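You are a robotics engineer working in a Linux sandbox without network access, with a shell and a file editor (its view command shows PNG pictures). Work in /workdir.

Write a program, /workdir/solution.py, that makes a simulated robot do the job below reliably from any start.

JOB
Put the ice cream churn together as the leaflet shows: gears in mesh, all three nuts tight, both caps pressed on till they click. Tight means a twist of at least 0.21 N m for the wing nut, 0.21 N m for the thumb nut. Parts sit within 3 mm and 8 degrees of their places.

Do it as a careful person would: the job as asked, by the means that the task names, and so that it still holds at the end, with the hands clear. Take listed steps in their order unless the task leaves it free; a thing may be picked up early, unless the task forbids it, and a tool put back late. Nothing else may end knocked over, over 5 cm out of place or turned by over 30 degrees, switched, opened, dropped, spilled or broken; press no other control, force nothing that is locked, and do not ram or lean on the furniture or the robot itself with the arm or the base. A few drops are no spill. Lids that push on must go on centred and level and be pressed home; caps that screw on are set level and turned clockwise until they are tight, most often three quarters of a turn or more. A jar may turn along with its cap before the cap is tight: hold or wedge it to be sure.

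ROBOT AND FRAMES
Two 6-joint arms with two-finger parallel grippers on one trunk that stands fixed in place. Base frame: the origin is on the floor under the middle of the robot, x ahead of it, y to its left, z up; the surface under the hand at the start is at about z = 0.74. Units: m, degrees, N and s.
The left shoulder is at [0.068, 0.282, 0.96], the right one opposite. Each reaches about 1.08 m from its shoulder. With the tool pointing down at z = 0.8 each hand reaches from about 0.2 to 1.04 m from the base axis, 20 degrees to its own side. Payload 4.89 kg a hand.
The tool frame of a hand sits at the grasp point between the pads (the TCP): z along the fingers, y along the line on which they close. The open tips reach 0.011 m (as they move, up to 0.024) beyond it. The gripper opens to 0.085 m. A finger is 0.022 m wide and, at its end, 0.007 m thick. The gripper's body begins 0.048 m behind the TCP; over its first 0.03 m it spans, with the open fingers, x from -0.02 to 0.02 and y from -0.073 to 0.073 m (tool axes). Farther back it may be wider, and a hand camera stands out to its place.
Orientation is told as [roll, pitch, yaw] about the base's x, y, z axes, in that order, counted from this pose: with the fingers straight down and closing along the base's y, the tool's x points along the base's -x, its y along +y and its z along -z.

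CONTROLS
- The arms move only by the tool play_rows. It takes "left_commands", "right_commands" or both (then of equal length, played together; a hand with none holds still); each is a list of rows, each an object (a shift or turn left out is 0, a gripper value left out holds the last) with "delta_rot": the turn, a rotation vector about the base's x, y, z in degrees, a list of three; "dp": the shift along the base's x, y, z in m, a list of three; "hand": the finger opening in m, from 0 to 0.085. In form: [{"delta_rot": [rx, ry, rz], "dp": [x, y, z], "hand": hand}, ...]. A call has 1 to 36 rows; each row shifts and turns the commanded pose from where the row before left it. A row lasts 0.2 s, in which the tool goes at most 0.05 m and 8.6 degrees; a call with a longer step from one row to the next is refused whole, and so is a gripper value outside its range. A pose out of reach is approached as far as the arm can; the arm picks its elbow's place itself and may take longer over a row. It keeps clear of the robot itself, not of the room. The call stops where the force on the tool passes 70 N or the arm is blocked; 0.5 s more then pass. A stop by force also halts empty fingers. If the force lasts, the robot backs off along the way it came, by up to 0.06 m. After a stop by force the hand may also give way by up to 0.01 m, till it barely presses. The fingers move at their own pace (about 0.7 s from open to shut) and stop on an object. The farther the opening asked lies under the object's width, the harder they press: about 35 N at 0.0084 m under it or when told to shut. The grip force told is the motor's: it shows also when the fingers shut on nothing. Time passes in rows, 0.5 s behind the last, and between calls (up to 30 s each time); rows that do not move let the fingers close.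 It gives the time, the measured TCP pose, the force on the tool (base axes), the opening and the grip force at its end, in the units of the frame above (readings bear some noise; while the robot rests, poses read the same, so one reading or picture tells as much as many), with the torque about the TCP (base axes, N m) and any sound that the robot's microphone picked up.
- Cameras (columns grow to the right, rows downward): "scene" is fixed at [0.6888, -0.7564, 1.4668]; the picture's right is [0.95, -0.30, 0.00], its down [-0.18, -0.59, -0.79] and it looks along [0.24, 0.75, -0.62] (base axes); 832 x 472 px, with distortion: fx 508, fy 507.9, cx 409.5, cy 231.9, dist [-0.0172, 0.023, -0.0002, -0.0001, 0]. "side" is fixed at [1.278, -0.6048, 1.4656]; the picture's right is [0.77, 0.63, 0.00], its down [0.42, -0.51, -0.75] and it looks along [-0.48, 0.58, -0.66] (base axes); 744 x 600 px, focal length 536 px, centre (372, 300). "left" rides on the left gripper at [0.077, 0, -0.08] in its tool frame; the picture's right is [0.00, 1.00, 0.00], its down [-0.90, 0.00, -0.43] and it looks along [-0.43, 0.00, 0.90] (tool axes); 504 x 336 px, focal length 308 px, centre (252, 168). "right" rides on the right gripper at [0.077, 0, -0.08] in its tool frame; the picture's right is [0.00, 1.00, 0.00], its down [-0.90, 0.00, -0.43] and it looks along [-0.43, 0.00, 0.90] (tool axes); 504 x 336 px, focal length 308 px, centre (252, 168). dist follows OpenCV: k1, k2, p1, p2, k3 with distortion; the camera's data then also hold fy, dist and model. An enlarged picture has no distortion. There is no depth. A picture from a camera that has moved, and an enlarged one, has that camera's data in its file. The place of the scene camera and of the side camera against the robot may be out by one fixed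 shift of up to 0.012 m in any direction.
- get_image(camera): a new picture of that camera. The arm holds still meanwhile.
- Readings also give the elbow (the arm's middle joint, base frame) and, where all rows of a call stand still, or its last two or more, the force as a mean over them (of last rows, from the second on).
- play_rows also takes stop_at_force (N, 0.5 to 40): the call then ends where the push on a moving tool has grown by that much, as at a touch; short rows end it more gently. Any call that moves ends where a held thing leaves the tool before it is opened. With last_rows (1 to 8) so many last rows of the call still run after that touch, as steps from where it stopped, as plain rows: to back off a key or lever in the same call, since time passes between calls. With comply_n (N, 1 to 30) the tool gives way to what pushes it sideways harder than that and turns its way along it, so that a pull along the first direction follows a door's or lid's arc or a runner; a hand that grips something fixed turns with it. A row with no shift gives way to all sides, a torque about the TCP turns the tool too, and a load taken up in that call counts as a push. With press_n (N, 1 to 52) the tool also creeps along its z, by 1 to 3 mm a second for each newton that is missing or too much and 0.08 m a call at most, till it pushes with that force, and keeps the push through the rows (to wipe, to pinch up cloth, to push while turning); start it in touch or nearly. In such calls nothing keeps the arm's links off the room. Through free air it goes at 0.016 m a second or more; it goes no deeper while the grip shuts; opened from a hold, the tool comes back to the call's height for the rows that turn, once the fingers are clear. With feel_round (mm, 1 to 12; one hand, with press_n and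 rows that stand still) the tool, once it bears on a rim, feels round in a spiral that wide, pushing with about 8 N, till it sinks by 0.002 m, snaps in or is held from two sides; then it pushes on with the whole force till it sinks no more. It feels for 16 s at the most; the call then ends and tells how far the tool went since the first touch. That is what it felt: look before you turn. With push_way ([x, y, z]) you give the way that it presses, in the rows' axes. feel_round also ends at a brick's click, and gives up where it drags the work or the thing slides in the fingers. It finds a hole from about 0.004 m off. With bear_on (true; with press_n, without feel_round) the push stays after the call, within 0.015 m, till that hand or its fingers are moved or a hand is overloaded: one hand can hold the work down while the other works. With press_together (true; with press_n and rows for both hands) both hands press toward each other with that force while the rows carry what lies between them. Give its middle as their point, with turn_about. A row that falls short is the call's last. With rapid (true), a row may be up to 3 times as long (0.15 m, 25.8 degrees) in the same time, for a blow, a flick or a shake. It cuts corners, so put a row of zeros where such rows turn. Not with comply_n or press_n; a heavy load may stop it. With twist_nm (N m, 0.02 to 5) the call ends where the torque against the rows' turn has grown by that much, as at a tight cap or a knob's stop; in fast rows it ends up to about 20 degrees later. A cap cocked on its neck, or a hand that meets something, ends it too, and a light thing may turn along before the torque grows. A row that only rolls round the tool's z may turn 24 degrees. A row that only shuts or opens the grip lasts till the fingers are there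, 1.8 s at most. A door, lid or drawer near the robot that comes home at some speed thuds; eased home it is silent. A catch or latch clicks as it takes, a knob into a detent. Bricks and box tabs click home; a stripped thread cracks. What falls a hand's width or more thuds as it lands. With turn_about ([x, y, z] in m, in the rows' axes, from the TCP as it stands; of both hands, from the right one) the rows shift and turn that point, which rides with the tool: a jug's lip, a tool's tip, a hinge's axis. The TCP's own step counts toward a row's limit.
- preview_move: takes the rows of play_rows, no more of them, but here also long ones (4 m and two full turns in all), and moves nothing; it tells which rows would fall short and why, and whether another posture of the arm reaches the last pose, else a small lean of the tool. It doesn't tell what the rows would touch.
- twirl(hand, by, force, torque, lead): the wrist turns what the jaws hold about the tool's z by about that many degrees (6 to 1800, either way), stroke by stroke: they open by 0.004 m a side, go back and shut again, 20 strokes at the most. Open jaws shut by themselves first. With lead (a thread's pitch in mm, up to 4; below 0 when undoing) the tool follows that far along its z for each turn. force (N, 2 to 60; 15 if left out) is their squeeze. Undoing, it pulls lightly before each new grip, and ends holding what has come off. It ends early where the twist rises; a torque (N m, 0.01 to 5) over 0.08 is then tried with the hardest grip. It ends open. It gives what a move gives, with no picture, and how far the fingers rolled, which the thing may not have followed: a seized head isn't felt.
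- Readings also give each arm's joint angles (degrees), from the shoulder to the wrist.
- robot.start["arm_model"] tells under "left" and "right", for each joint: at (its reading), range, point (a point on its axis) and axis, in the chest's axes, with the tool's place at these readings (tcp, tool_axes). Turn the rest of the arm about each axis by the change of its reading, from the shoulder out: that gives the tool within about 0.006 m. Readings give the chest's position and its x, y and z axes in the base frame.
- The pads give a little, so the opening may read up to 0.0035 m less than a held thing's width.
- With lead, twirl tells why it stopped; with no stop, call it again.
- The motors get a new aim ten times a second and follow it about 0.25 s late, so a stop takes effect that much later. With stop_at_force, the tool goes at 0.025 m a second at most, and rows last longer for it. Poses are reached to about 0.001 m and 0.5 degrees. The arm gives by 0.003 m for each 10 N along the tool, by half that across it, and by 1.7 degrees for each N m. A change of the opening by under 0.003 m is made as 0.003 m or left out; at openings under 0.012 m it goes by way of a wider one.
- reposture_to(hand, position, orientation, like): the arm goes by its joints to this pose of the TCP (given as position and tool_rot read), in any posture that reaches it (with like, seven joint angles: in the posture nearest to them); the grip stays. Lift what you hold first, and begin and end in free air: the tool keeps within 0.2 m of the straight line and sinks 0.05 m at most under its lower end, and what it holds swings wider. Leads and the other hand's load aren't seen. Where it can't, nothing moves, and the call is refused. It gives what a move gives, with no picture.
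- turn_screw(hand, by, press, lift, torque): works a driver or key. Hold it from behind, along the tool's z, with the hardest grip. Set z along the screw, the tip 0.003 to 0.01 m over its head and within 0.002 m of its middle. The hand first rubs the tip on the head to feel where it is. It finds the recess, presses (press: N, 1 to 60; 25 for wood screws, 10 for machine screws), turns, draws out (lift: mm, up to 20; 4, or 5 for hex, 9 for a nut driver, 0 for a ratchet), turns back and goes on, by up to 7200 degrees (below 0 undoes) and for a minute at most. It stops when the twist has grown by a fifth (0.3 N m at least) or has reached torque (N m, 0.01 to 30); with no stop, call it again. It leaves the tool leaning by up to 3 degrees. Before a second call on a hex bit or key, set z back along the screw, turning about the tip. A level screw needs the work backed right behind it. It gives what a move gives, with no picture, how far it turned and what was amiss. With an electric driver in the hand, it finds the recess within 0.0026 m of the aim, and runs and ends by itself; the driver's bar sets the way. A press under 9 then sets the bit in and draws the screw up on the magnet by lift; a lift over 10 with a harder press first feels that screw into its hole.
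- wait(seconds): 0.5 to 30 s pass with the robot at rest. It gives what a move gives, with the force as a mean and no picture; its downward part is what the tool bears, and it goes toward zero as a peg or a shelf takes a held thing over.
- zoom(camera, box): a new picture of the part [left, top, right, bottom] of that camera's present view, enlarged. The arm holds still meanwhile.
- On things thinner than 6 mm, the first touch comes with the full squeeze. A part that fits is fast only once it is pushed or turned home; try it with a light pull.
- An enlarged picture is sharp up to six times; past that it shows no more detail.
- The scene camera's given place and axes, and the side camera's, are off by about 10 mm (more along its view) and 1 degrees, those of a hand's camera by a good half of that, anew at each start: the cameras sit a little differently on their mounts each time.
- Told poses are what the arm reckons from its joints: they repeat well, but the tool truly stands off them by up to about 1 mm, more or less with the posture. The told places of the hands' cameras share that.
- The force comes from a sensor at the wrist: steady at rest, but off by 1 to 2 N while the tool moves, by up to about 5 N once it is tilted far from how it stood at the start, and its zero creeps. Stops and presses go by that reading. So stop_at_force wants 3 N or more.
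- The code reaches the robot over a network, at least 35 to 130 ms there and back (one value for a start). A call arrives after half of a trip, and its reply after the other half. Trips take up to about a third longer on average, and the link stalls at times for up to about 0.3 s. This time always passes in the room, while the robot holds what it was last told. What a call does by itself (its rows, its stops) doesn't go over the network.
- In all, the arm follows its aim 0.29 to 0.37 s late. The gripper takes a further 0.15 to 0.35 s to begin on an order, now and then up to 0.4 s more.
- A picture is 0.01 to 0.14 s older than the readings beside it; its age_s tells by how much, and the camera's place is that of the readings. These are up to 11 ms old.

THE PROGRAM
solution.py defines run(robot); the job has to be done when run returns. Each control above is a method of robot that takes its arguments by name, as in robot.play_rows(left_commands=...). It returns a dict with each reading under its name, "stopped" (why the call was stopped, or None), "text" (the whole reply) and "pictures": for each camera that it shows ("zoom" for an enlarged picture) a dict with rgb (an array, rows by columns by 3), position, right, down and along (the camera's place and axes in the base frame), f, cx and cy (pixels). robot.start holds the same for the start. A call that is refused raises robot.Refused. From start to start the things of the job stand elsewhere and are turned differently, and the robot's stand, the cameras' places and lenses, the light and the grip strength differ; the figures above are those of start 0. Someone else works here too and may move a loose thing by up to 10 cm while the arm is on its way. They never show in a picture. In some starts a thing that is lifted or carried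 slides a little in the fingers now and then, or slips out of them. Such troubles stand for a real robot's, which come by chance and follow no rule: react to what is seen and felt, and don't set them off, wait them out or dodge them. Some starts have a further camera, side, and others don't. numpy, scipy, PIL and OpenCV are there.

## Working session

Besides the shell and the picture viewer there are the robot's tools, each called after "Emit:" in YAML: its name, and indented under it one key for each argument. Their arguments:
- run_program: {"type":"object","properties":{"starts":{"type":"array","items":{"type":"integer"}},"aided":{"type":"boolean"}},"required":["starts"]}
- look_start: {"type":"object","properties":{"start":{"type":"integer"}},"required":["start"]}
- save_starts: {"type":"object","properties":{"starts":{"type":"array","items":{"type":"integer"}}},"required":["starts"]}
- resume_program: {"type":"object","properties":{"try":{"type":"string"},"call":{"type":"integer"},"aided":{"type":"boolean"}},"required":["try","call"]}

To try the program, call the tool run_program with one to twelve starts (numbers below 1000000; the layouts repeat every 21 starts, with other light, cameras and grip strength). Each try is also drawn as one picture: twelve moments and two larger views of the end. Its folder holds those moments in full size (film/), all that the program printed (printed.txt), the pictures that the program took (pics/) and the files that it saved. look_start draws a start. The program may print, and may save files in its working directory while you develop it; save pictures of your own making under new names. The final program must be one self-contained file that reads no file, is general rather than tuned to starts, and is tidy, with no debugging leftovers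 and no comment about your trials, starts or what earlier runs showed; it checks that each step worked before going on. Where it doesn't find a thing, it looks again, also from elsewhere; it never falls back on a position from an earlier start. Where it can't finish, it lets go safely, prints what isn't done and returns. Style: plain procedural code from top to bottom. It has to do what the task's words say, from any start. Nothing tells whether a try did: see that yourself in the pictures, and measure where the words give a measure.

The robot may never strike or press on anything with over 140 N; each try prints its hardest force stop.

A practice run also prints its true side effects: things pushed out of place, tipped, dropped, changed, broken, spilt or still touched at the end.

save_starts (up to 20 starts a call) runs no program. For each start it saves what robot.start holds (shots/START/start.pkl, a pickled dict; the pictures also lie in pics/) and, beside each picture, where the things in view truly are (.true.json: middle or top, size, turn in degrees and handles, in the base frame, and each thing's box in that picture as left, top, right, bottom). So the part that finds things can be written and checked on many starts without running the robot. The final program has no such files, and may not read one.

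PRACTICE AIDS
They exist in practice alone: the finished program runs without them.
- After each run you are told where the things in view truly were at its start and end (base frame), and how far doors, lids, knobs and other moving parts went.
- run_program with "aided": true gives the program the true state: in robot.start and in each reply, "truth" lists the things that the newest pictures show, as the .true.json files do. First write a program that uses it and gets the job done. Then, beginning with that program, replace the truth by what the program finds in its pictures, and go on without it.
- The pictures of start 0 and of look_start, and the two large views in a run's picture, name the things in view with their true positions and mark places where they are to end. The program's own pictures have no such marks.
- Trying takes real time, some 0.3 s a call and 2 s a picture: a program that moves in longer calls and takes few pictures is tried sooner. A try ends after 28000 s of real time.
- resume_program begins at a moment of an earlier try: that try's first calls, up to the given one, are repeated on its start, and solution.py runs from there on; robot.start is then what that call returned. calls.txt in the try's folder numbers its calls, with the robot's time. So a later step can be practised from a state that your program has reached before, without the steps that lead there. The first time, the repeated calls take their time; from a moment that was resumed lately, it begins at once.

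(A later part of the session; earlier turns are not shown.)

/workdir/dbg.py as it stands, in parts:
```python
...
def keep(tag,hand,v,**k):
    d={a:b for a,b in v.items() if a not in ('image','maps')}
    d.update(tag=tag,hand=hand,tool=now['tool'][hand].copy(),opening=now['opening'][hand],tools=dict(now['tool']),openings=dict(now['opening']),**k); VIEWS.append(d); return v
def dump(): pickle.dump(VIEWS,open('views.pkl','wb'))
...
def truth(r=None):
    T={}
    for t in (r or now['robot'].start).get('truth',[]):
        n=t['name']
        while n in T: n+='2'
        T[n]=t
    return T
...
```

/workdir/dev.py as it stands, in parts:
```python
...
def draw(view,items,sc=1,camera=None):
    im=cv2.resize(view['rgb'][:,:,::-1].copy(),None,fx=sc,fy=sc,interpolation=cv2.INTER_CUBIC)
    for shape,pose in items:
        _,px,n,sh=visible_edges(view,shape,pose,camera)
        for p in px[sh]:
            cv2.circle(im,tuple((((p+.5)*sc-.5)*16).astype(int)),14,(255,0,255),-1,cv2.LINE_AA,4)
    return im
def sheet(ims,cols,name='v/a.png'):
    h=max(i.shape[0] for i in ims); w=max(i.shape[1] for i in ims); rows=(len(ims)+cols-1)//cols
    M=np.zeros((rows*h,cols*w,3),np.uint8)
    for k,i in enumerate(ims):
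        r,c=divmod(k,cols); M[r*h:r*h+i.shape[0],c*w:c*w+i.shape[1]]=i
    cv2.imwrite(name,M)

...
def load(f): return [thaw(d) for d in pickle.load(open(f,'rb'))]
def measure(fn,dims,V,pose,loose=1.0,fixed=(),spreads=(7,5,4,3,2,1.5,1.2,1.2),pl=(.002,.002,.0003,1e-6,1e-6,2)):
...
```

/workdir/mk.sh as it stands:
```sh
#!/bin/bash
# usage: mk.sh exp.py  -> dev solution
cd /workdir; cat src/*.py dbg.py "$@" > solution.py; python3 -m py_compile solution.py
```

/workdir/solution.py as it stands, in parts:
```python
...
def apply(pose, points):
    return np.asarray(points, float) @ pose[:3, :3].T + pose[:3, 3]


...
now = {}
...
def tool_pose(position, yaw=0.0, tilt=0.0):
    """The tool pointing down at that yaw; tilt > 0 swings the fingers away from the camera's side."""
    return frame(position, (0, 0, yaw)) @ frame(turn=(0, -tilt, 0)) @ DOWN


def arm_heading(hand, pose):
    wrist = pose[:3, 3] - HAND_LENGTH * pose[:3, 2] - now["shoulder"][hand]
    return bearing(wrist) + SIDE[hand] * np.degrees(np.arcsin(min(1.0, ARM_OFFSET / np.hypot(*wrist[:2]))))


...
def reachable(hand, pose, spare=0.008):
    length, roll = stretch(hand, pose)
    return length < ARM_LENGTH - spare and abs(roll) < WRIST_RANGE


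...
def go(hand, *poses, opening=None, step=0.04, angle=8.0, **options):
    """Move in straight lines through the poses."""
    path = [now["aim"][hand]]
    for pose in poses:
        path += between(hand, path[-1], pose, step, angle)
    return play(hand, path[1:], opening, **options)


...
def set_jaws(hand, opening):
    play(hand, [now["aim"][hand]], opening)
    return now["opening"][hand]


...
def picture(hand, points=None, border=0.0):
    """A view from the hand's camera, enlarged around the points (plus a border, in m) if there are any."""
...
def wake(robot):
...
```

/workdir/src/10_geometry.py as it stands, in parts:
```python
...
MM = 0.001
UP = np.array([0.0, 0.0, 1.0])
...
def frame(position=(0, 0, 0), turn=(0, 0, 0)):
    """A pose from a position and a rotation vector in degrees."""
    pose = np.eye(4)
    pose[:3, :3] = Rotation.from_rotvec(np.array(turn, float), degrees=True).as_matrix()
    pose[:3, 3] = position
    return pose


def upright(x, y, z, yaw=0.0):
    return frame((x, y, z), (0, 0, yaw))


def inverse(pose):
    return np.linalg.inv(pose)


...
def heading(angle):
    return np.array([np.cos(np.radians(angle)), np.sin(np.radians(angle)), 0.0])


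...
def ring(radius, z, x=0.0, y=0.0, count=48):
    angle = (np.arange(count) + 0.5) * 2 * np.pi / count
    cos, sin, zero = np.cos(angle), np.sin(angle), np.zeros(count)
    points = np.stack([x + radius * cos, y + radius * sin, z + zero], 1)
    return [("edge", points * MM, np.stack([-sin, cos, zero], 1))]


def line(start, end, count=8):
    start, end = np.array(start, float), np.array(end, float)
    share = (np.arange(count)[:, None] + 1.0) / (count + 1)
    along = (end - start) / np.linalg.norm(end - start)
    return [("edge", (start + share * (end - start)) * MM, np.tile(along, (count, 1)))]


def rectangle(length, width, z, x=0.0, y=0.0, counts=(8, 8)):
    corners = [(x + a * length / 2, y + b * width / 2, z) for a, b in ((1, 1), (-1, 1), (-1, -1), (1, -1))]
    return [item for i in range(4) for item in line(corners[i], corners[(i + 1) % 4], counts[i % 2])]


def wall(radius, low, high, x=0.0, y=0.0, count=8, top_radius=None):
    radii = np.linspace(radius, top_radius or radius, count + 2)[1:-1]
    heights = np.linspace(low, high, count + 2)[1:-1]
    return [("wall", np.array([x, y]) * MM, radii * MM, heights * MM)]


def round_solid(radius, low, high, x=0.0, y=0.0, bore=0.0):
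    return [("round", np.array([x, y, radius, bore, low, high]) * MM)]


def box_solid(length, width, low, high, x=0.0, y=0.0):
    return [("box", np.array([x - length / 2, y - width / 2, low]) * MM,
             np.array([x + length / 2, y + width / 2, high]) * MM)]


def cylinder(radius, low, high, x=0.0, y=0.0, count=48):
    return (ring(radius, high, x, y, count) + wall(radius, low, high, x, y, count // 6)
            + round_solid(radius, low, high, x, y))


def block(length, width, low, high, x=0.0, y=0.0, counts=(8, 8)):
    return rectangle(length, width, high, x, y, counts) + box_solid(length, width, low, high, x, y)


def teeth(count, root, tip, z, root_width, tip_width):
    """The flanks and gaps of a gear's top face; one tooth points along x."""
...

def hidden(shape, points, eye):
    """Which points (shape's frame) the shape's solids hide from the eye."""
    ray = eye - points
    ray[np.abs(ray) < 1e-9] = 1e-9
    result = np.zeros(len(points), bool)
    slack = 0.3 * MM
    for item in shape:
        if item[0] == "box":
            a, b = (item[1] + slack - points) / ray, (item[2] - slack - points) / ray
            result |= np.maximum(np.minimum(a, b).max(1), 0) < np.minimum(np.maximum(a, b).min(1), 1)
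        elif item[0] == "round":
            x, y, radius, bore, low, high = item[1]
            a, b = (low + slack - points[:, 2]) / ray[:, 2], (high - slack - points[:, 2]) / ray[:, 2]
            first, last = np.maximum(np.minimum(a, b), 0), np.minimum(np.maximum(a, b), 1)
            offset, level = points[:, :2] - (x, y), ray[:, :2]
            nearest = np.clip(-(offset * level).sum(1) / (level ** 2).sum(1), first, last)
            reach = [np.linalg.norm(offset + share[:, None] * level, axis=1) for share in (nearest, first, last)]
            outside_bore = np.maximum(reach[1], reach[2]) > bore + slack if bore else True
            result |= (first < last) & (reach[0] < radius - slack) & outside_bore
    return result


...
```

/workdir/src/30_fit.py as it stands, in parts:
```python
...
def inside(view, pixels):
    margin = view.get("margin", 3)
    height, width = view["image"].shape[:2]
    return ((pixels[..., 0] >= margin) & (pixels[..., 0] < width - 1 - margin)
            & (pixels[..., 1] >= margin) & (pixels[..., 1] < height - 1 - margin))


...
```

View /workdir/v/a.png

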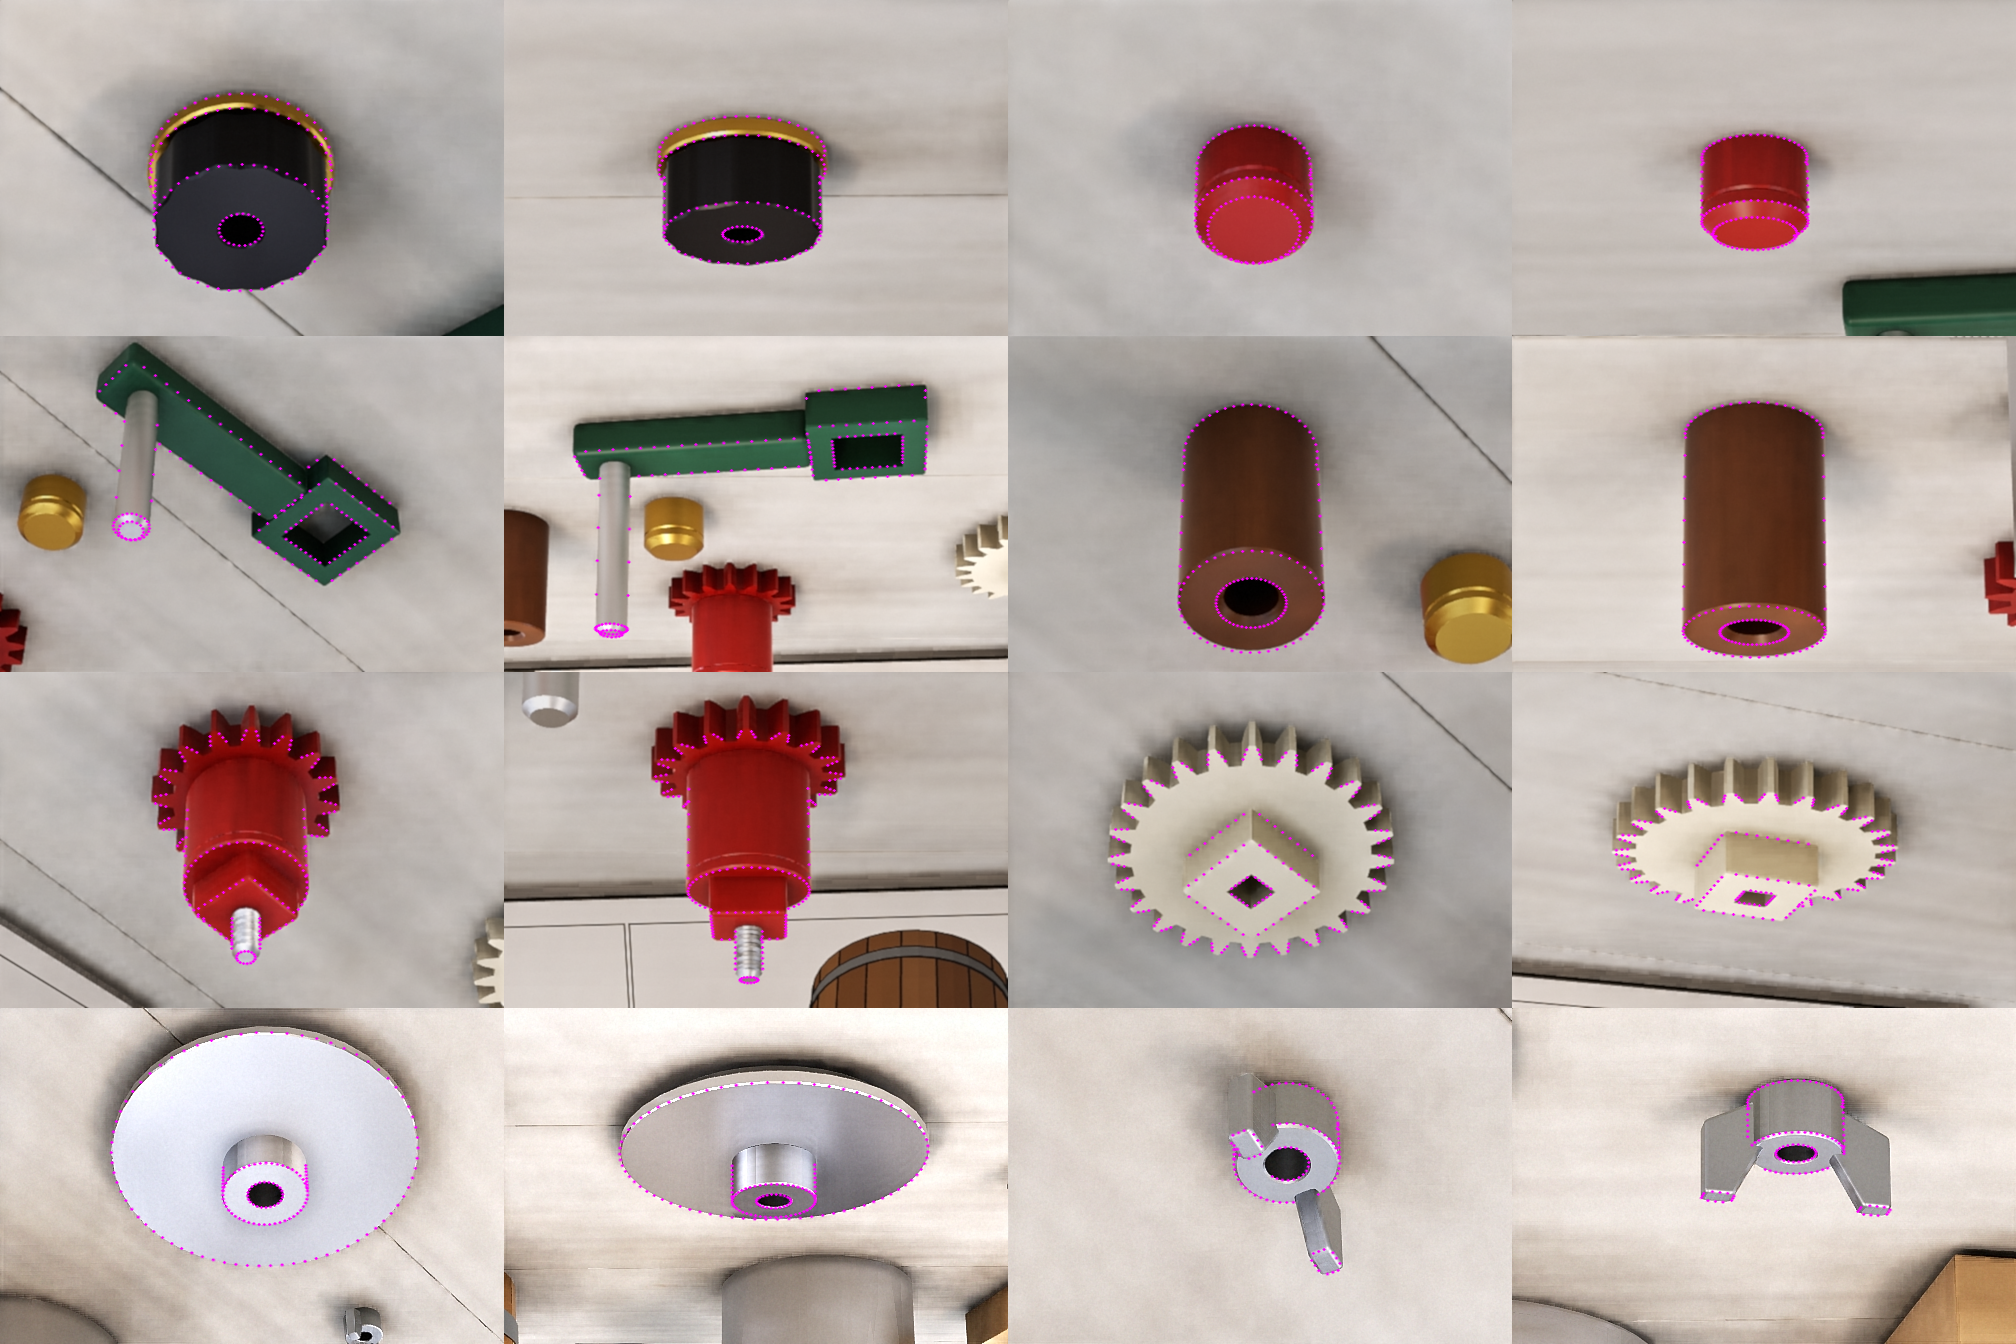

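```bash
cd /workdir && cat > meas2.py <<'E'
from dev import *
D=load('geo1.pkl'); XS=pickle.load(open('X0.pkl','rb'))
for d in D: d['camera']=d['told']@XS[d['hand']]
def can(R,r,h,c,cb,ch): return ring(R,h,count=72)+ring(r,h,count=72)+wall(R,0,h,count=12)+ring(R,0)+round_solid(R,0,h,bore=r)+ring(c,ch,count=24)+ring(cb,ch,count=24)
def tub(R,r,h,lz,l0,l1,lw,sx,top,s1,s2,sh,Rb):
    o=ring(R,h,count=72)+ring(r,h,count=72)+wall(Rb,0,h,top_radius=R,count=12)+round_solid(R,h-5,h,bore=r)+round_solid(Rb,0,h,bore=72)+ring(s1,sh)+ring(s2,sh)
    for s in (1,-1): o+=block(l1-l0,lw,lz-6,lz,s*(l0+l1)/2)+wall(3,lz,top-1,s*sx)+ring(2.5,top,s*sx,count=12)+round_solid(3,lz,top,s*sx)
    return o
def dash(L,W,z1,z2,t,sx,sl,sw,zs,q,zq,rt,top):
    o=[]
    for z in (z1,z2): o+=block(L,W,z-t,z,counts=(16,5))+rectangle(L,W,z-t,counts=(16,5))+rectangle(sl,sw,z,sx,counts=(5,3))+rectangle(sl,sw,z,-sx,counts=(5,3))
    return o+wall(5,z1,z2-t)+wall(5,z2,zs)+ring(5,zs,count=24)+round_solid(5,0,zs)+block(q,q,zs,zq,counts=(3,3))+wall(rt,zq,top-1)+ring(rt-.7,top,count=12)+round_solid(rt,zq,top)
def stand(L,W,h,y0,sx,l,w,top):
    o=block(L,W,0,h,0,y0,counts=(16,16))
    for s in (1,-1):
        o+=block(l,w,h,top,s*sx,-58,counts=(5,3))
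        for a in (1,-1):
            for b in (1,-1): o+=line((s*sx+a*l/2,-58+b*w/2,h),(s*sx+a*l/2,-58+b*w/2,top))
    return o
Z=.7411
J=[(('cream can',),can,dict(R=48,r=45.5,h=118,c=12,cb=8,ch=13),(.916,.267,Z,0)),
(('churn tub',),tub,dict(R=94,r=84,h=135,lz=150,l0=96,l1=124,lw=30,sx=110,top=172,s1=56,s2=51,sh=20,Rb=80),(.899,.031,Z,-92)),
(('dasher','scraper slat'),dash,dict(L=84,W=16,z1=20,z2=75,t=8,sx=31,sl=15.4,sw=7.4,zs=148,q=7,zq=163,rt=3,top=171),(.944,.412,Z+.015,-102)),
(('dasher','scraper slat'),stand,dict(L=100,W=110,h=25,y0=-30,sx=25,l=14,w=6,top=98),(.9435,.412,Z,-102)),
]
ims=[]
for n,fn,dims,(x,y,z,yaw) in J:
    V=[d for d in D if d['tag'] in n]
    P=upright(x+.0006,y+.0007,z,yaw)
    if len(sys.argv)>1: print(n,end=' '); d,sh,Ps,P=measure(fn,dims,V,P,loose=3)
    else: sh=fn(**dims); Ps=[P]*9
    ims+=[draw(V[i],[(sh,Ps[i])]) for i in ((0,1,2,3) if fn is not dash else (4,5,6,7))]
sheet(ims,4)
E
time python3 meas2.py
```

```text
real	0m0.925s
user	0m0.773s
sys	0m0.222s
```

View /workdir/v/a.png

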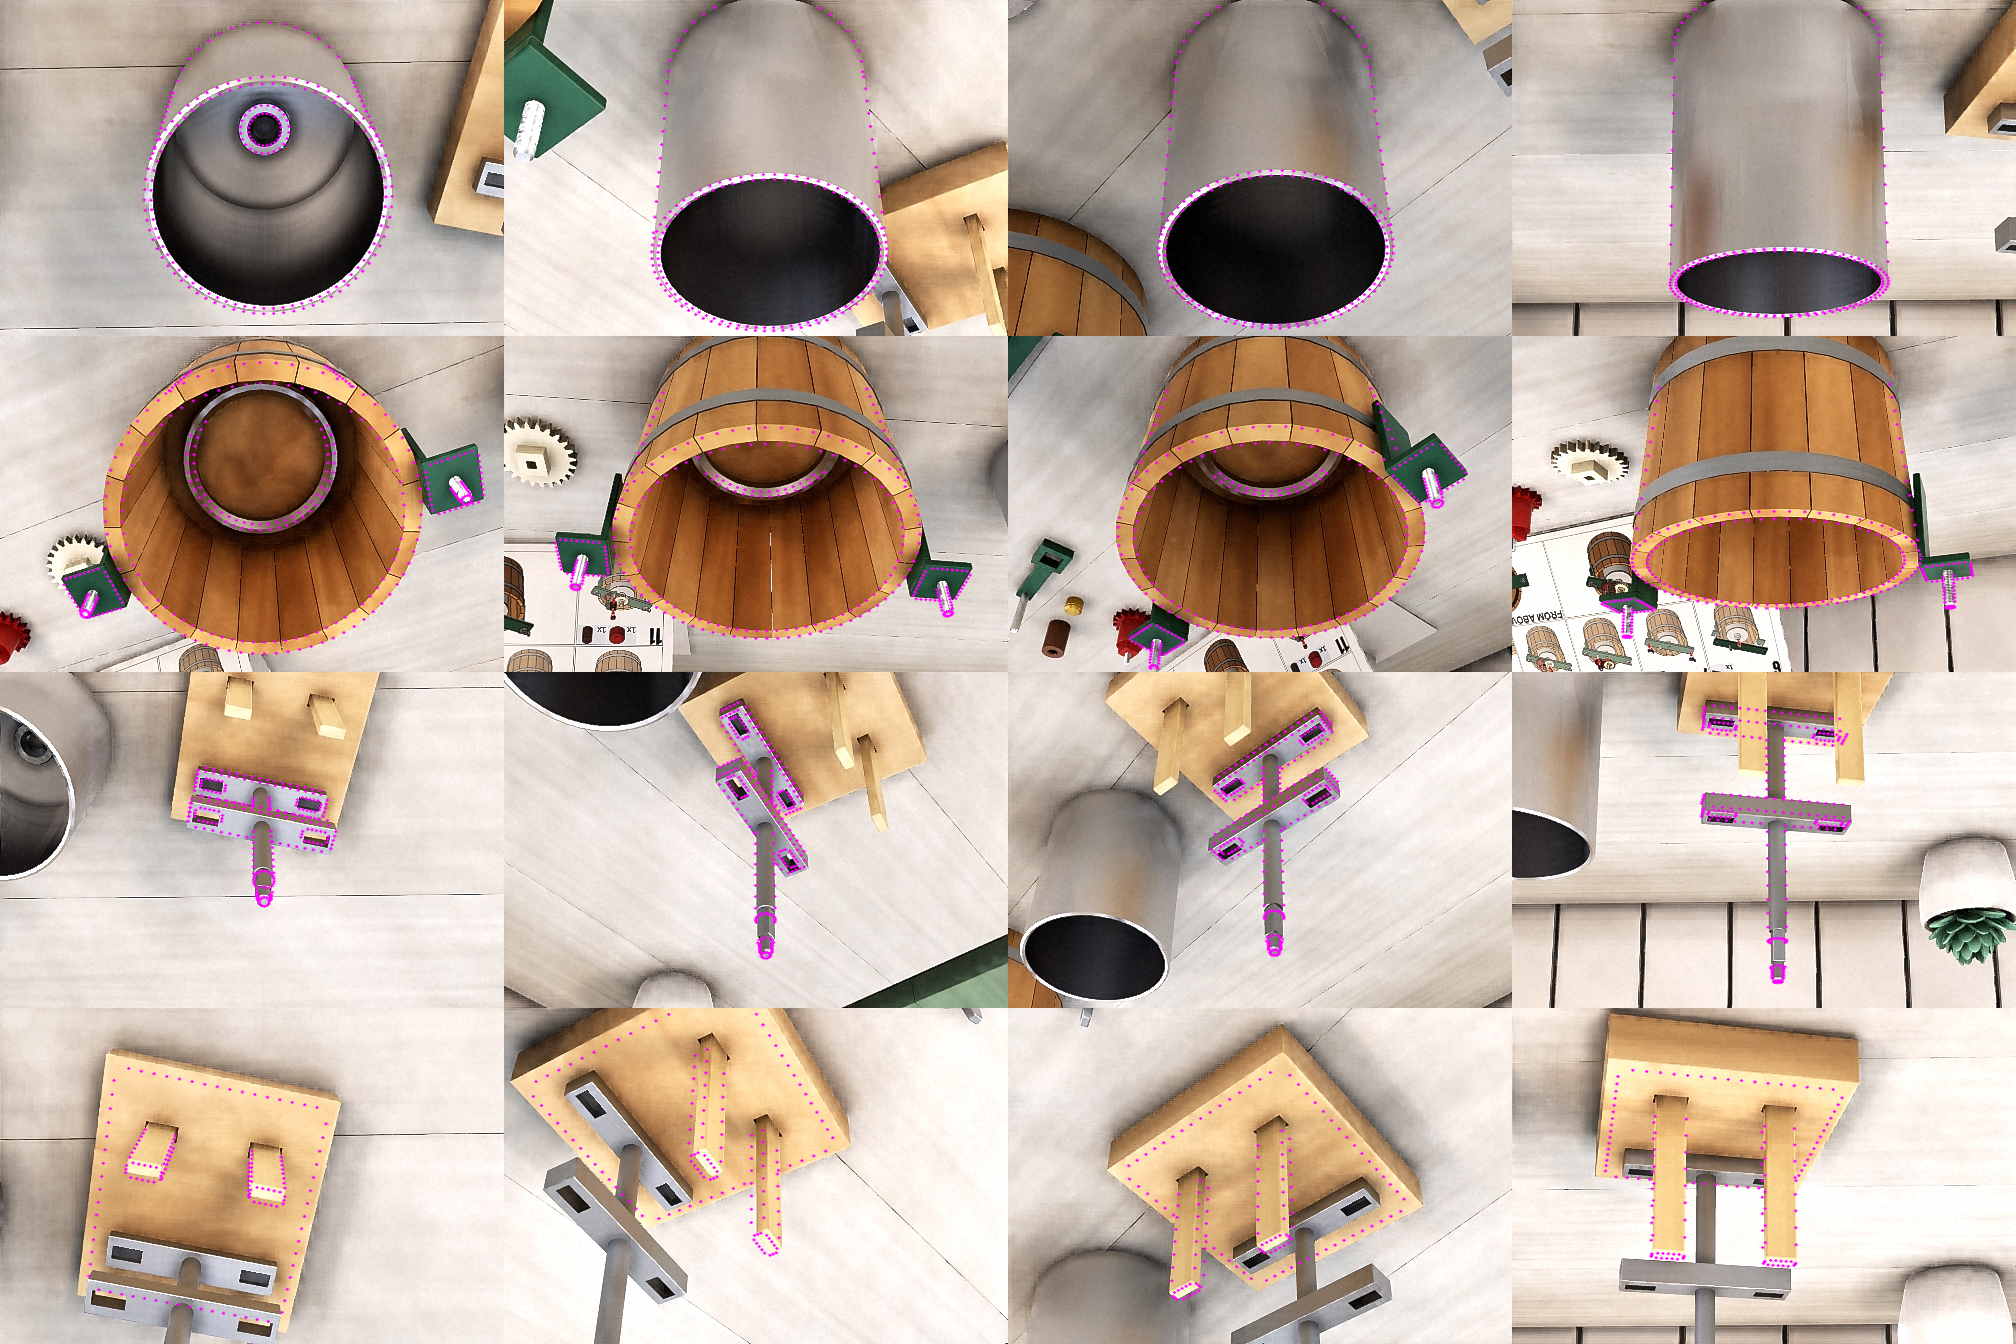

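```bash
cd /workdir && python3 - <<'E'
s=open('src/10_geometry.py').read()
s=s.replace('''def wall(''','''def polygon(radius, z, sides, count):
    corners = [radius * heading(360.0 * i / sides) + z * UP for i in range(sides + 1)]
    return [item for i in range(sides) for item in line(corners[i], corners[i + 1], count)]


def wall(''')
open('src/10_geometry.py','w').write(s)
s=open('meas2.py').read()
s=s.replace("ring(R,h,count=72)+ring(r,h,count=72)+wall(Rb,0,h,top_radius=R,count=12)+round_solid(R,h-5,h,bore=r)+round_solid(Rb,0,h,bore=72)","polygon(R,h,18,4)+polygon(r,h,18,4)+polygon(Rb,0,18,3)+round_solid(R-2,h-5,h,bore=r)+round_solid(Rb-2,0,h,bore=r)")
s=s.replace("R=94,r=84,h=135,lz=150,l0=96,l1=124,lw=30,sx=110,top=172,s1=56,s2=51,sh=20,Rb=80","R=95,r=85,h=132,lz=150,l0=96,l1=124,lw=32,sx=110,top=172,s1=57,s2=51,sh=22,Rb=83")
s=s.replace("zs=148,q=7,zq=163","zs=141,q=7,zq=161").replace("t=8,sx","t=10,sx").replace("L=100,W=110,h=25,y0=-30","L=110,W=120,h=28,y0=-30").replace("R=48,r=45.5","R=47.5,r=44.5")
open('meas2.py','w').write(s)
E
time python3 meas2.py 1; python3 - <<'E'
import cv2
im=cv2.imread('/workdir/v/a.png'); import numpy as np
t=lambda r,c: im[r*336:r*336+336,c*504:c*504+504]
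cv2.imwrite('/workdir/v/a.png',np.vstack([np.hstack([t(0,0),t(1,0),t(1,1)]),np.hstack([t(2,1),t(2,3),t(3,2)])]))
E
```

```text
('cream can',) {'R': 44.78, 'r': 44.77, 'h': 117.69, 'c': 12.51, 'cb': 8.36, 'ch': 14.73} pose [916.1 267.7 741. ] 0.0 sup 0.84
('churn tub',) {'R': 96.19, 'r': 85.92, 'h': 134.43, 'lz': 149.03, 'l0': 95.24, 'l1': 124.07, 'lw': 31.69, 'sx': 110.23, 'top': 170.92, 's1': 58.9, 's2': 48.89, 'sh': 18.42, 'Rb': 83.36} pose [899.   31.5 741.1] -91.7 sup 0.87
('dasher', 'scraper slat') {'L': 83.73, 'W': 15.86, 'z1': 17.72, 'z2': 78.65, 't': 11.68, 'sx': 32.01, 'sl': 14.6, 'sw': 6.6, 'zs': 142.28, 'q': 7.16, 'zq': 160.3, 'rt': 3.19, 'top': 169.34} pose [944.4 412.6 756.1] -101.9 sup 0.87
('dasher', 'scraper slat') {'L': 109.86, 'W': 119.92, 'h': 23.63, 'y0': -28.04, 'sx': 24.99, 'l': 13.51, 'w': 5.56, 'top': 97.12} pose [942.4 412.9 741. ] -101.9 sup 0.84
real	0m2.805s
user	0m3.542s
sys	0m0.168s
```

View /workdir/v/a.png

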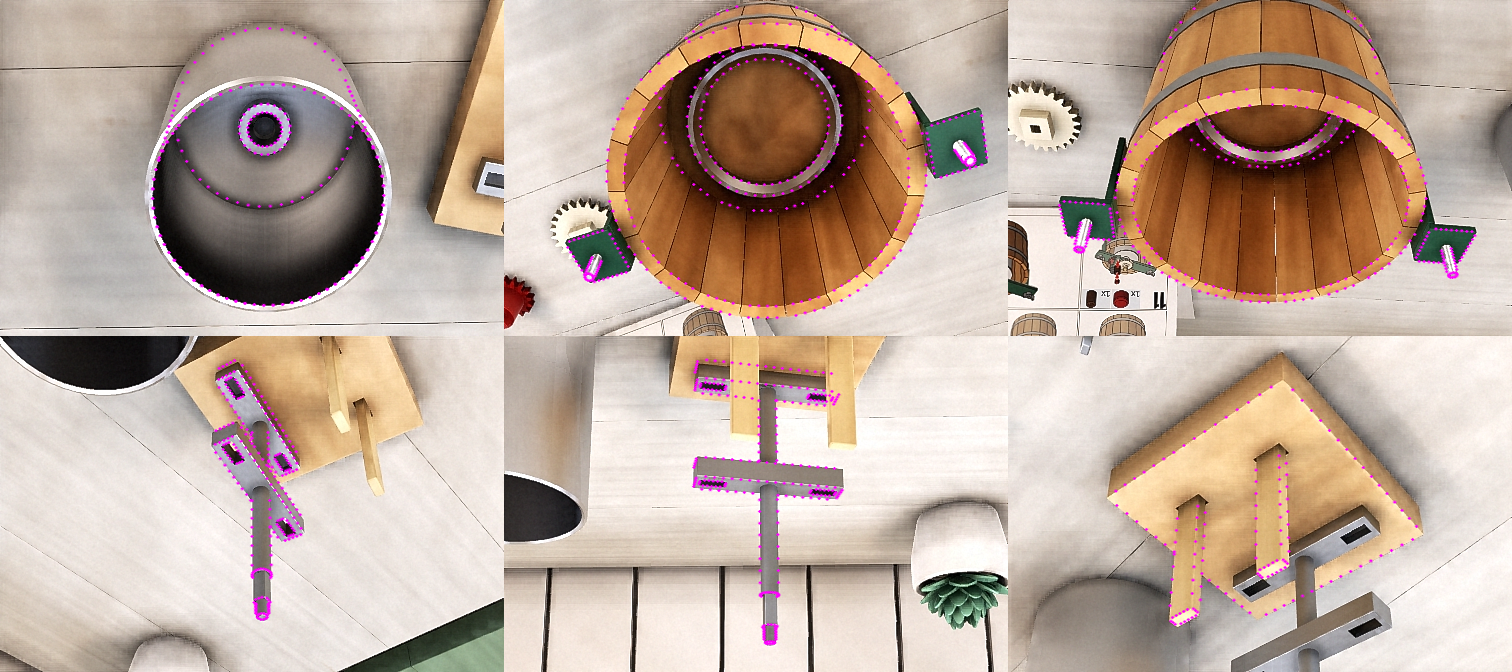

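```bash
cd /workdir && cat >> src/10_geometry.py <<'E'


def depth_outside(shape, points):
    """How far the points (shape's frame) lie outside the shape's solids; below zero inside."""
    result = np.full(len(points), np.inf)
    for item in shape:
        if item[0] == "box":
            beyond = np.maximum(item[1] - points, points - item[2])
        elif item[0] == "round":
            x, y, radius, bore, low, high = item[1]
            out = np.hypot(points[:, 0] - x, points[:, 1] - y)
            beyond = np.column_stack([np.maximum(out - radius, bore - out if bore else -1.0),
                                      np.maximum(low - points[:, 2], points[:, 2] - high)])
        else:
            continue
        result = np.minimum(result, np.linalg.norm(np.maximum(beyond, 0), axis=1) + np.minimum(beyond.max(1), 0))
    return result


def skin(shape, spacing):
    """Points spread over the shape's solids."""
    def spread(low, high):
        return np.linspace(low, high, int(np.ceil((high - low) / spacing)) + 1)

    points = []
    for item in shape:
        if item[0] == "box":
            grid = np.stack(np.meshgrid(*map(spread, item[1], item[2])), -1).reshape(-1, 3)
            points.append(grid[((grid == item[1]) | (grid == item[2])).any(1)])
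        elif item[0] == "round":
            x, y, radius, bore, low, high = item[1]
            for r in spread(bore, radius):
                angles = np.linspace(0, 2 * np.pi, int(2 * np.pi * r / spacing) + 4, endpoint=False)
                for z in spread(low, high) if r in (radius, bore) else (high,):
                    points.append(np.column_stack([x + r * np.cos(angles), y + r * np.sin(angles), z + 0 * angles]))
    return np.vstack(points)
E
python3 - <<'E'
s=open('/workdir/src/10_geometry.py').read()
s=s.replace('''def hidden(''','''def patch(colour, points):
    return [("patch", np.array(points, float) * MM, colour)]


def dots(radius, z, x=0.0, y=0.0, count=8):
    return ring(radius, z, x, y, count)[0][1] / MM


def hidden(''')
open('/workdir/src/10_geometry.py','w').write(s)
E
cat > src/20_shapes.py <<'E'


# ---------------------------------------------------------------- the parts of the churn

def tub_shape():
    shape = (polygon(96.2, 135, 18, 4) + polygon(86, 135, 18, 4) + round_solid(94, 110, 135, bore=85)
             + round_solid(89, 55, 110, bore=81) + round_solid(83, 0, 55, bore=76) + round_solid(80, 0, 12)
             + patch("wood", dots(91, 135, count=18)) + patch("wood", dots(80, 100, count=9)))
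    for side in (1, -1):
        x = 110.0 * side
        shape += (block(29, 32, 144, 150, x - 0.3 * side) + box_solid(6, 32, 95, 144, 95.5 * side)
                  + wall(3, 150, 171, x) + ring(2.5, 172, x, count=12) + round_solid(3, 150, 172, x)
                  + patch("green", dots(10, 150, x, count=6)))
    return shape


def can_shape():
    return (ring(44.8, 118, count=96) + ring(48, 118, count=48) + wall(48, 0, 118, count=12)
            + round_solid(48, 0, 118, bore=45) + round_solid(48, 0, 4)
            + ring(12.5, 15, count=24) + ring(8.3, 15, count=24)
            + patch("dark", dots(45, 105, count=12)) + patch("pale", dots(46.5, 118, count=12)))


def dasher_shape():
    shape = (wall(5, 18.5, 67) + wall(5, 79.5, 143, count=16) + ring(5, 143, count=16) + round_solid(5, 0, 143)
             + block(7, 7, 143, 161, counts=(3, 3)) + wall(3.2, 161, 170, count=4) + ring(2.5, 170.5, count=12)
             + round_solid(3.2, 161, 171) + patch("steel", [(0, 0, z) for z in (100, 120, 140, 160)]))
    for low, high in ((9, 18.5), (67.5, 79.5)):
        shape += block(83.8, 15.9, low, high, counts=(16, 5)) + rectangle(83.8, 15.9, low, counts=(8, 3))
        shape += patch("steel", [(x, 0, high) for x in (-20, -12, 12, 20)])
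        for x in (32, -32):
            shape += rectangle(14.6, 6.6, high, x, counts=(5, 3))
    return shape


def slat_shape():
    return (block(13.7, 5.7, 0, 90, counts=(8, 4)) + patch("wood", [(0, 0, z) for z in (30, 50, 70, 90)])
            + [item for x in (6.9, -6.9) for y in (2.9, -2.9) for item in line((x, y, 18), (x, y, 90), 10)])


def stand_shape():
    return (block(110, 120, 0, 24, counts=(16, 16)) + rectangle(110, 120, 0)
            + patch("wood", [(x, y, 24) for x in (-48, 0, 48) for y in (-53, -10, 53)])
            + [item for x in (25, -25) for item in rectangle(16, 8, 24, x, -30, (4, 3))])


def lid_shape():
    return (ring(51, 9.5, count=72) + round_solid(51, 6, 9.5) + round_solid(44, 0, 6) + cylinder(13.8, 9.5, 23.7)
            + ring(5.7, 23.7, count=32) + patch("dark", dots(2.5, 23.7, count=4))
            + patch("pale", dots(40, 9.5)) + patch("pale", dots(10, 23.7, count=4)))


def frame_shape():
    return (block(252, 40, 0, 10, counts=(40, 10)) + ring(5.5, 10, count=24)
            + ring(3.5, 10, 110, count=16) + ring(3.5, 10, -110, count=16) + cylinder(5, 10, 41, 50, count=24)
            + patch("green", [(x, y, 10) for x in range(-120, 121, 30) for y in (-14, 14)]))


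def wing_nut_shape():
    shape = (cylinder(8, 0, 9.4, count=32) + ring(8, 0, count=24) + ring(3.35, 9.4, count=24)
             + patch("dark", dots(1.2, 9.4, count=3)) + patch("steel", [(0, 6, 9.4), (0, -6, 9.4)]))
    for side in (1, -1):
        shape += (rectangle(5, 3.7, 18.6, 13.4 * side, counts=(4, 3)) + box_solid(5, 4, 7, 18.6, 13.5 * side)
                  + box_solid(4, 4, 3, 13, 9 * side) + patch("steel", [(13 * side, 0, 17), (10 * side, 0, 12)]))
        for y in (1.9, -1.9):
            shape += line((6 * side, y, 9.4), (11 * side, y, 18.6), 4) + line((16 * side, y, 8), (16 * side, y, 18.6), 4)
    return shape


def small_gear_shape():
    return (teeth(16, 17.5, 22.4, 8.3, 4.5, 1.45) + round_solid(17, 0, 8.3) + cylinder(13.7, 8.3, 36.3)
            + block(16.6, 16.6, 36.3, 44.7) + wall(3, 44.7, 56, count=6) + ring(2, 57, count=12)
            + round_solid(3, 44.7, 57) + patch("red", dots(17, 8.3)) + patch("red", dots(11, 36.3)))


def large_gear_shape():
    return (teeth(24, 27.5, 32.5, 8.6, 4.6, 1.55) + round_solid(27, 0, 8.6) + block(22, 22, 8.6, 18.4)
            + rectangle(7.4, 7.4, 18.4, counts=(6, 6)) + patch("cream", dots(22, 8.6)) + patch("dark", dots(1, 18.4, count=2)))


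def crank_shape():
    return (block(29.7, 29.7, 0, 10) + rectangle(29.7, 29.7, 0, counts=(5, 5)) + rectangle(17.7, 17.7, 10)
            + block(61, 15.7, 0, 9, 45.3, counts=(16, 5)) + cylinder(4, 9, 54.8, 66, count=24) + ring(2.8, 56, 66, count=12)
            + patch("green", [(12, 12, 10), (12, -12, 10), (-12, 12, 10), (-12, -12, 10), (-12, 0, 10)])
            + patch("green", [(x, 0, 9) for x in (22, 34, 46, 56, 73)]))


def cap_shape(colour):
    return (cylinder(8.9, 0, 11.8) + ring(8.9, 0) + ring(7, 13.9) + round_solid(7, 11.8, 13.9)
            + patch(colour, dots(5, 13.9)))


def thumb_nut_shape():
    return (ring(14.2, 0) + round_solid(14.2, 0, 3) + cylinder(13.2, 3, 15) + ring(3.3, 15, count=16)
            + patch("black", dots(9.5, 15)))


def grip_shape():
    return (cylinder(11.85, 0, 36) + ring(11.85, 0) + ring(5.7, 36, count=24) + ring(4.5, 35, count=16)
            + patch("brown", dots(9, 36)) + patch("brown", [(0, 0, 8), (0, 0, 16)]) + patch("dark", dots(1.5, 35, count=2)))


def tip_reach(opening):
    """How far the finger tips stand beyond the TCP."""
    return 0.024 - 0.057 + np.sqrt(0.057 ** 2 - (opening / 2 - 0.0063) ** 2)


def gripper_shape(opening):
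    """Fingers, linkage, body and camera, in the tool's frame."""
    half, tip = opening / MM / 2, tip_reach(opening) / MM
    shape = (box_solid(40, 80, -100, -48) + round_solid(40, -280, -95) + box_solid(36, 30, -120, -84, 80)
             + box_solid(26, 38, -126, -84, -45))
    for side in (1, -1):
        shape += (box_solid(22, 7, tip - 37.5, tip, 0, side * (half + 3.5))
                  + box_solid(15, 13, tip - 43, tip - 7, 0, side * (half + 6.5))
                  + box_solid(36, 33, tip - 62, tip - 43, 0, side * (half + 16.5))
                  + box_solid(28, 30, tip - 108, tip - 62, 0, side * (49 + 0.3 * half)))
    return shape


# kind: its shape and the angle after which it looks the same (0: round)
KINDS = {
    "tub": (tub_shape(), 180), "can": (can_shape(), 0), "stand": (stand_shape(), 360),
    "dasher": (dasher_shape(), 180), "slat": (slat_shape(), 180), "lid": (lid_shape(), 0),
    "frame": (frame_shape(), 360), "wing nut": (wing_nut_shape(), 180), "large gear": (large_gear_shape(), 90),
    "small gear": (small_gear_shape(), 90), "crank": (crank_shape(), 360), "shaft cap": (cap_shape("gold"), 0),
    "thumb nut": (thumb_nut_shape(), 0), "grip": (grip_shape(), 0), "grip cap": (cap_shape("red"), 0),
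}
E
cat >> dev.py <<'E'
TN={'churn tub':'tub','cream can':'can','scraper slat':'slat','can lid':'lid','gear frame':'frame','crank arm':'crank','crank grip':'grip'}
def true_parts(things):
    out=[]
    for t in things:
        k=TN.get(t['name'],t['name']); c=np.array(t['centre']); P=upright(c[0],c[1],t['foot_top_z'][0],t['yaw'])
        if k=='crank': P=P@frame((-.0305,0,0))
        out.append((k,P))
        if k=='dasher' and c[2]<0.842 and c[1]>0.2: out.append(('stand',P@frame((0,-.029,-.015))))
    return out
E
cat > col.py <<'E'
from dev import *
D=load('geo1.pkl'); XS=pickle.load(open('X0.pkl','rb'))
for d in D: d['camera']=d['told']@XS[d['hand']]
def pads(half,tip,th,wd): 
    o=[]
    for s in (1,-1): o+=line((wd,s*(half+th),tip-37),(wd,s*(half+th),tip-3),10)+line((-wd,s*half,tip-35),(-wd,s*half,tip-3),10)+line((wd-1,s*half,tip),(wd-1,s*(half+th),tip),5)+line((-wd+3,s*half,tip),(wd-3,s*half,tip),8)
    return o
for v in D:
    if v['tag']=='fing' and 0.01<v['opening']<0.07:
        w=v['opening']; print(v['hand'],w,round(tip_reach(w)*1e3,1),end=' ')
        d,sh,Ps,P=measure(pads,dict(half=w*500,tip=tip_reach(w)*1e3,th=7,wd=11),[v],v['tool'],fixed=('wd','tip'),pl=(1e-6,.002,.002,1e-6,1e-6,1e-6)); print('     ',(inverse(v['tool'])@Ps[0])[:3,3]*1e3)
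E
python3 col.py
```

```text
left 0.0603 18.8 {'half': 29.77, 'tip': 18.77, 'th': 7.25, 'wd': 11.0} pose [699.1 549.9 952.6] 179.7 sup 0.84
      [-0.038 -0.294 -1.615]
left 0.0403 22.3 {'half': 19.9, 'tip': 22.29, 'th': 7.06, 'wd': 11.0} pose [699.1 549.9 952.6] 179.7 sup 0.81
      [-0.029 -0.253 -1.599]
left 0.0203 23.9 {'half': 10.18, 'tip': 23.87, 'th': 6.75, 'wd': 11.0} pose [699.1 550.  952.5] 179.7 sup 0.82
      [-0.031 -0.192 -1.456]
right 0.0603 18.8 {'half': 29.77, 'tip': 18.77, 'th': 7.36, 'wd': 11.0} pose [ 700.8 -549.6  950.1] 179.9 sup 0.78
      [-0.015  0.311 -0.875]
right 0.0403 22.3 {'half': 19.96, 'tip': 22.29, 'th': 7.09, 'wd': 11.0} pose [ 700.8 -549.6  949.9] 179.9 sup 0.8
      [-0.018  0.333 -0.739]
right 0.0203 23.9 {'half': 10.09, 'tip': 23.87, 'th': 6.86, 'wd': 11.0} pose [ 700.8 -549.6  949.8] 179.9 sup 0.9
      [-0.013  0.341 -0.607]
```

```bash
cd /workdir
cat > exp.py <<'E'
def run(robot):
    wake(robot); T=truth()
    f=np.array(T['gear frame']['centre']); f[2]=0.75
    F=upright(f[0],f[1],.74,T['gear frame']['yaw']); ends=apply(F,[[.126,0,.01],[-.126,0,.01]])
    for h,s in (('left',1),('right',-1)):
        go(h,tool_pose([0.6,0.33*s,1.08]))
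    for h,s in (('left',1),('right',-1)):
        m=f+[-0.03,0.02*s,0]; fc=arm_heading(h,tool_pose([m[0],m[1],.97]))
        for k,(dx,dy,z,yaw,tilt) in enumerate([(0,0,.96,-135,0),(0,0,.96,135,0),(0,0,.96,45,0),(0,0,.96,-45,0),(-.02,-.09,.96,0,0),(-.02,.09,.96,0,0),(-.12,0,.96,0,20),(0,0,1.06,0,-10)]):
            P=tool_pose([m[0]+dx,m[1]+dy,z],(fc+yaw) if yaw else 0,tilt)
            if not reachable(h,P): print('unreach',k); continue
            go(h,P); keep('frame',h,picture(h,ends,0.035))
        go(h,tool_pose([0.66,0.02*s,1.0]),opening=0.04)
        keep('fing',h,picture(h,apply(now['tool'][h],[[.011,.03,.024],[.011,-.03,-.012]]),0.012))
        set_jaws(h,0.085)
        for x,y in ((.66,.02),(.78,.16),(.66,.22),(.66,.42),(.8,.40)):
            go(h,tool_pose([x,y*s,1.0])); keep('survey',h,picture(h))
        go(h,tool_pose([0.55,0.4*s,1.08]))
    pickle.dump(robot.start['truth'],open('truth.pkl','wb'))
    dump()
E
./mk.sh exp.py
```

```text
(no output)
```

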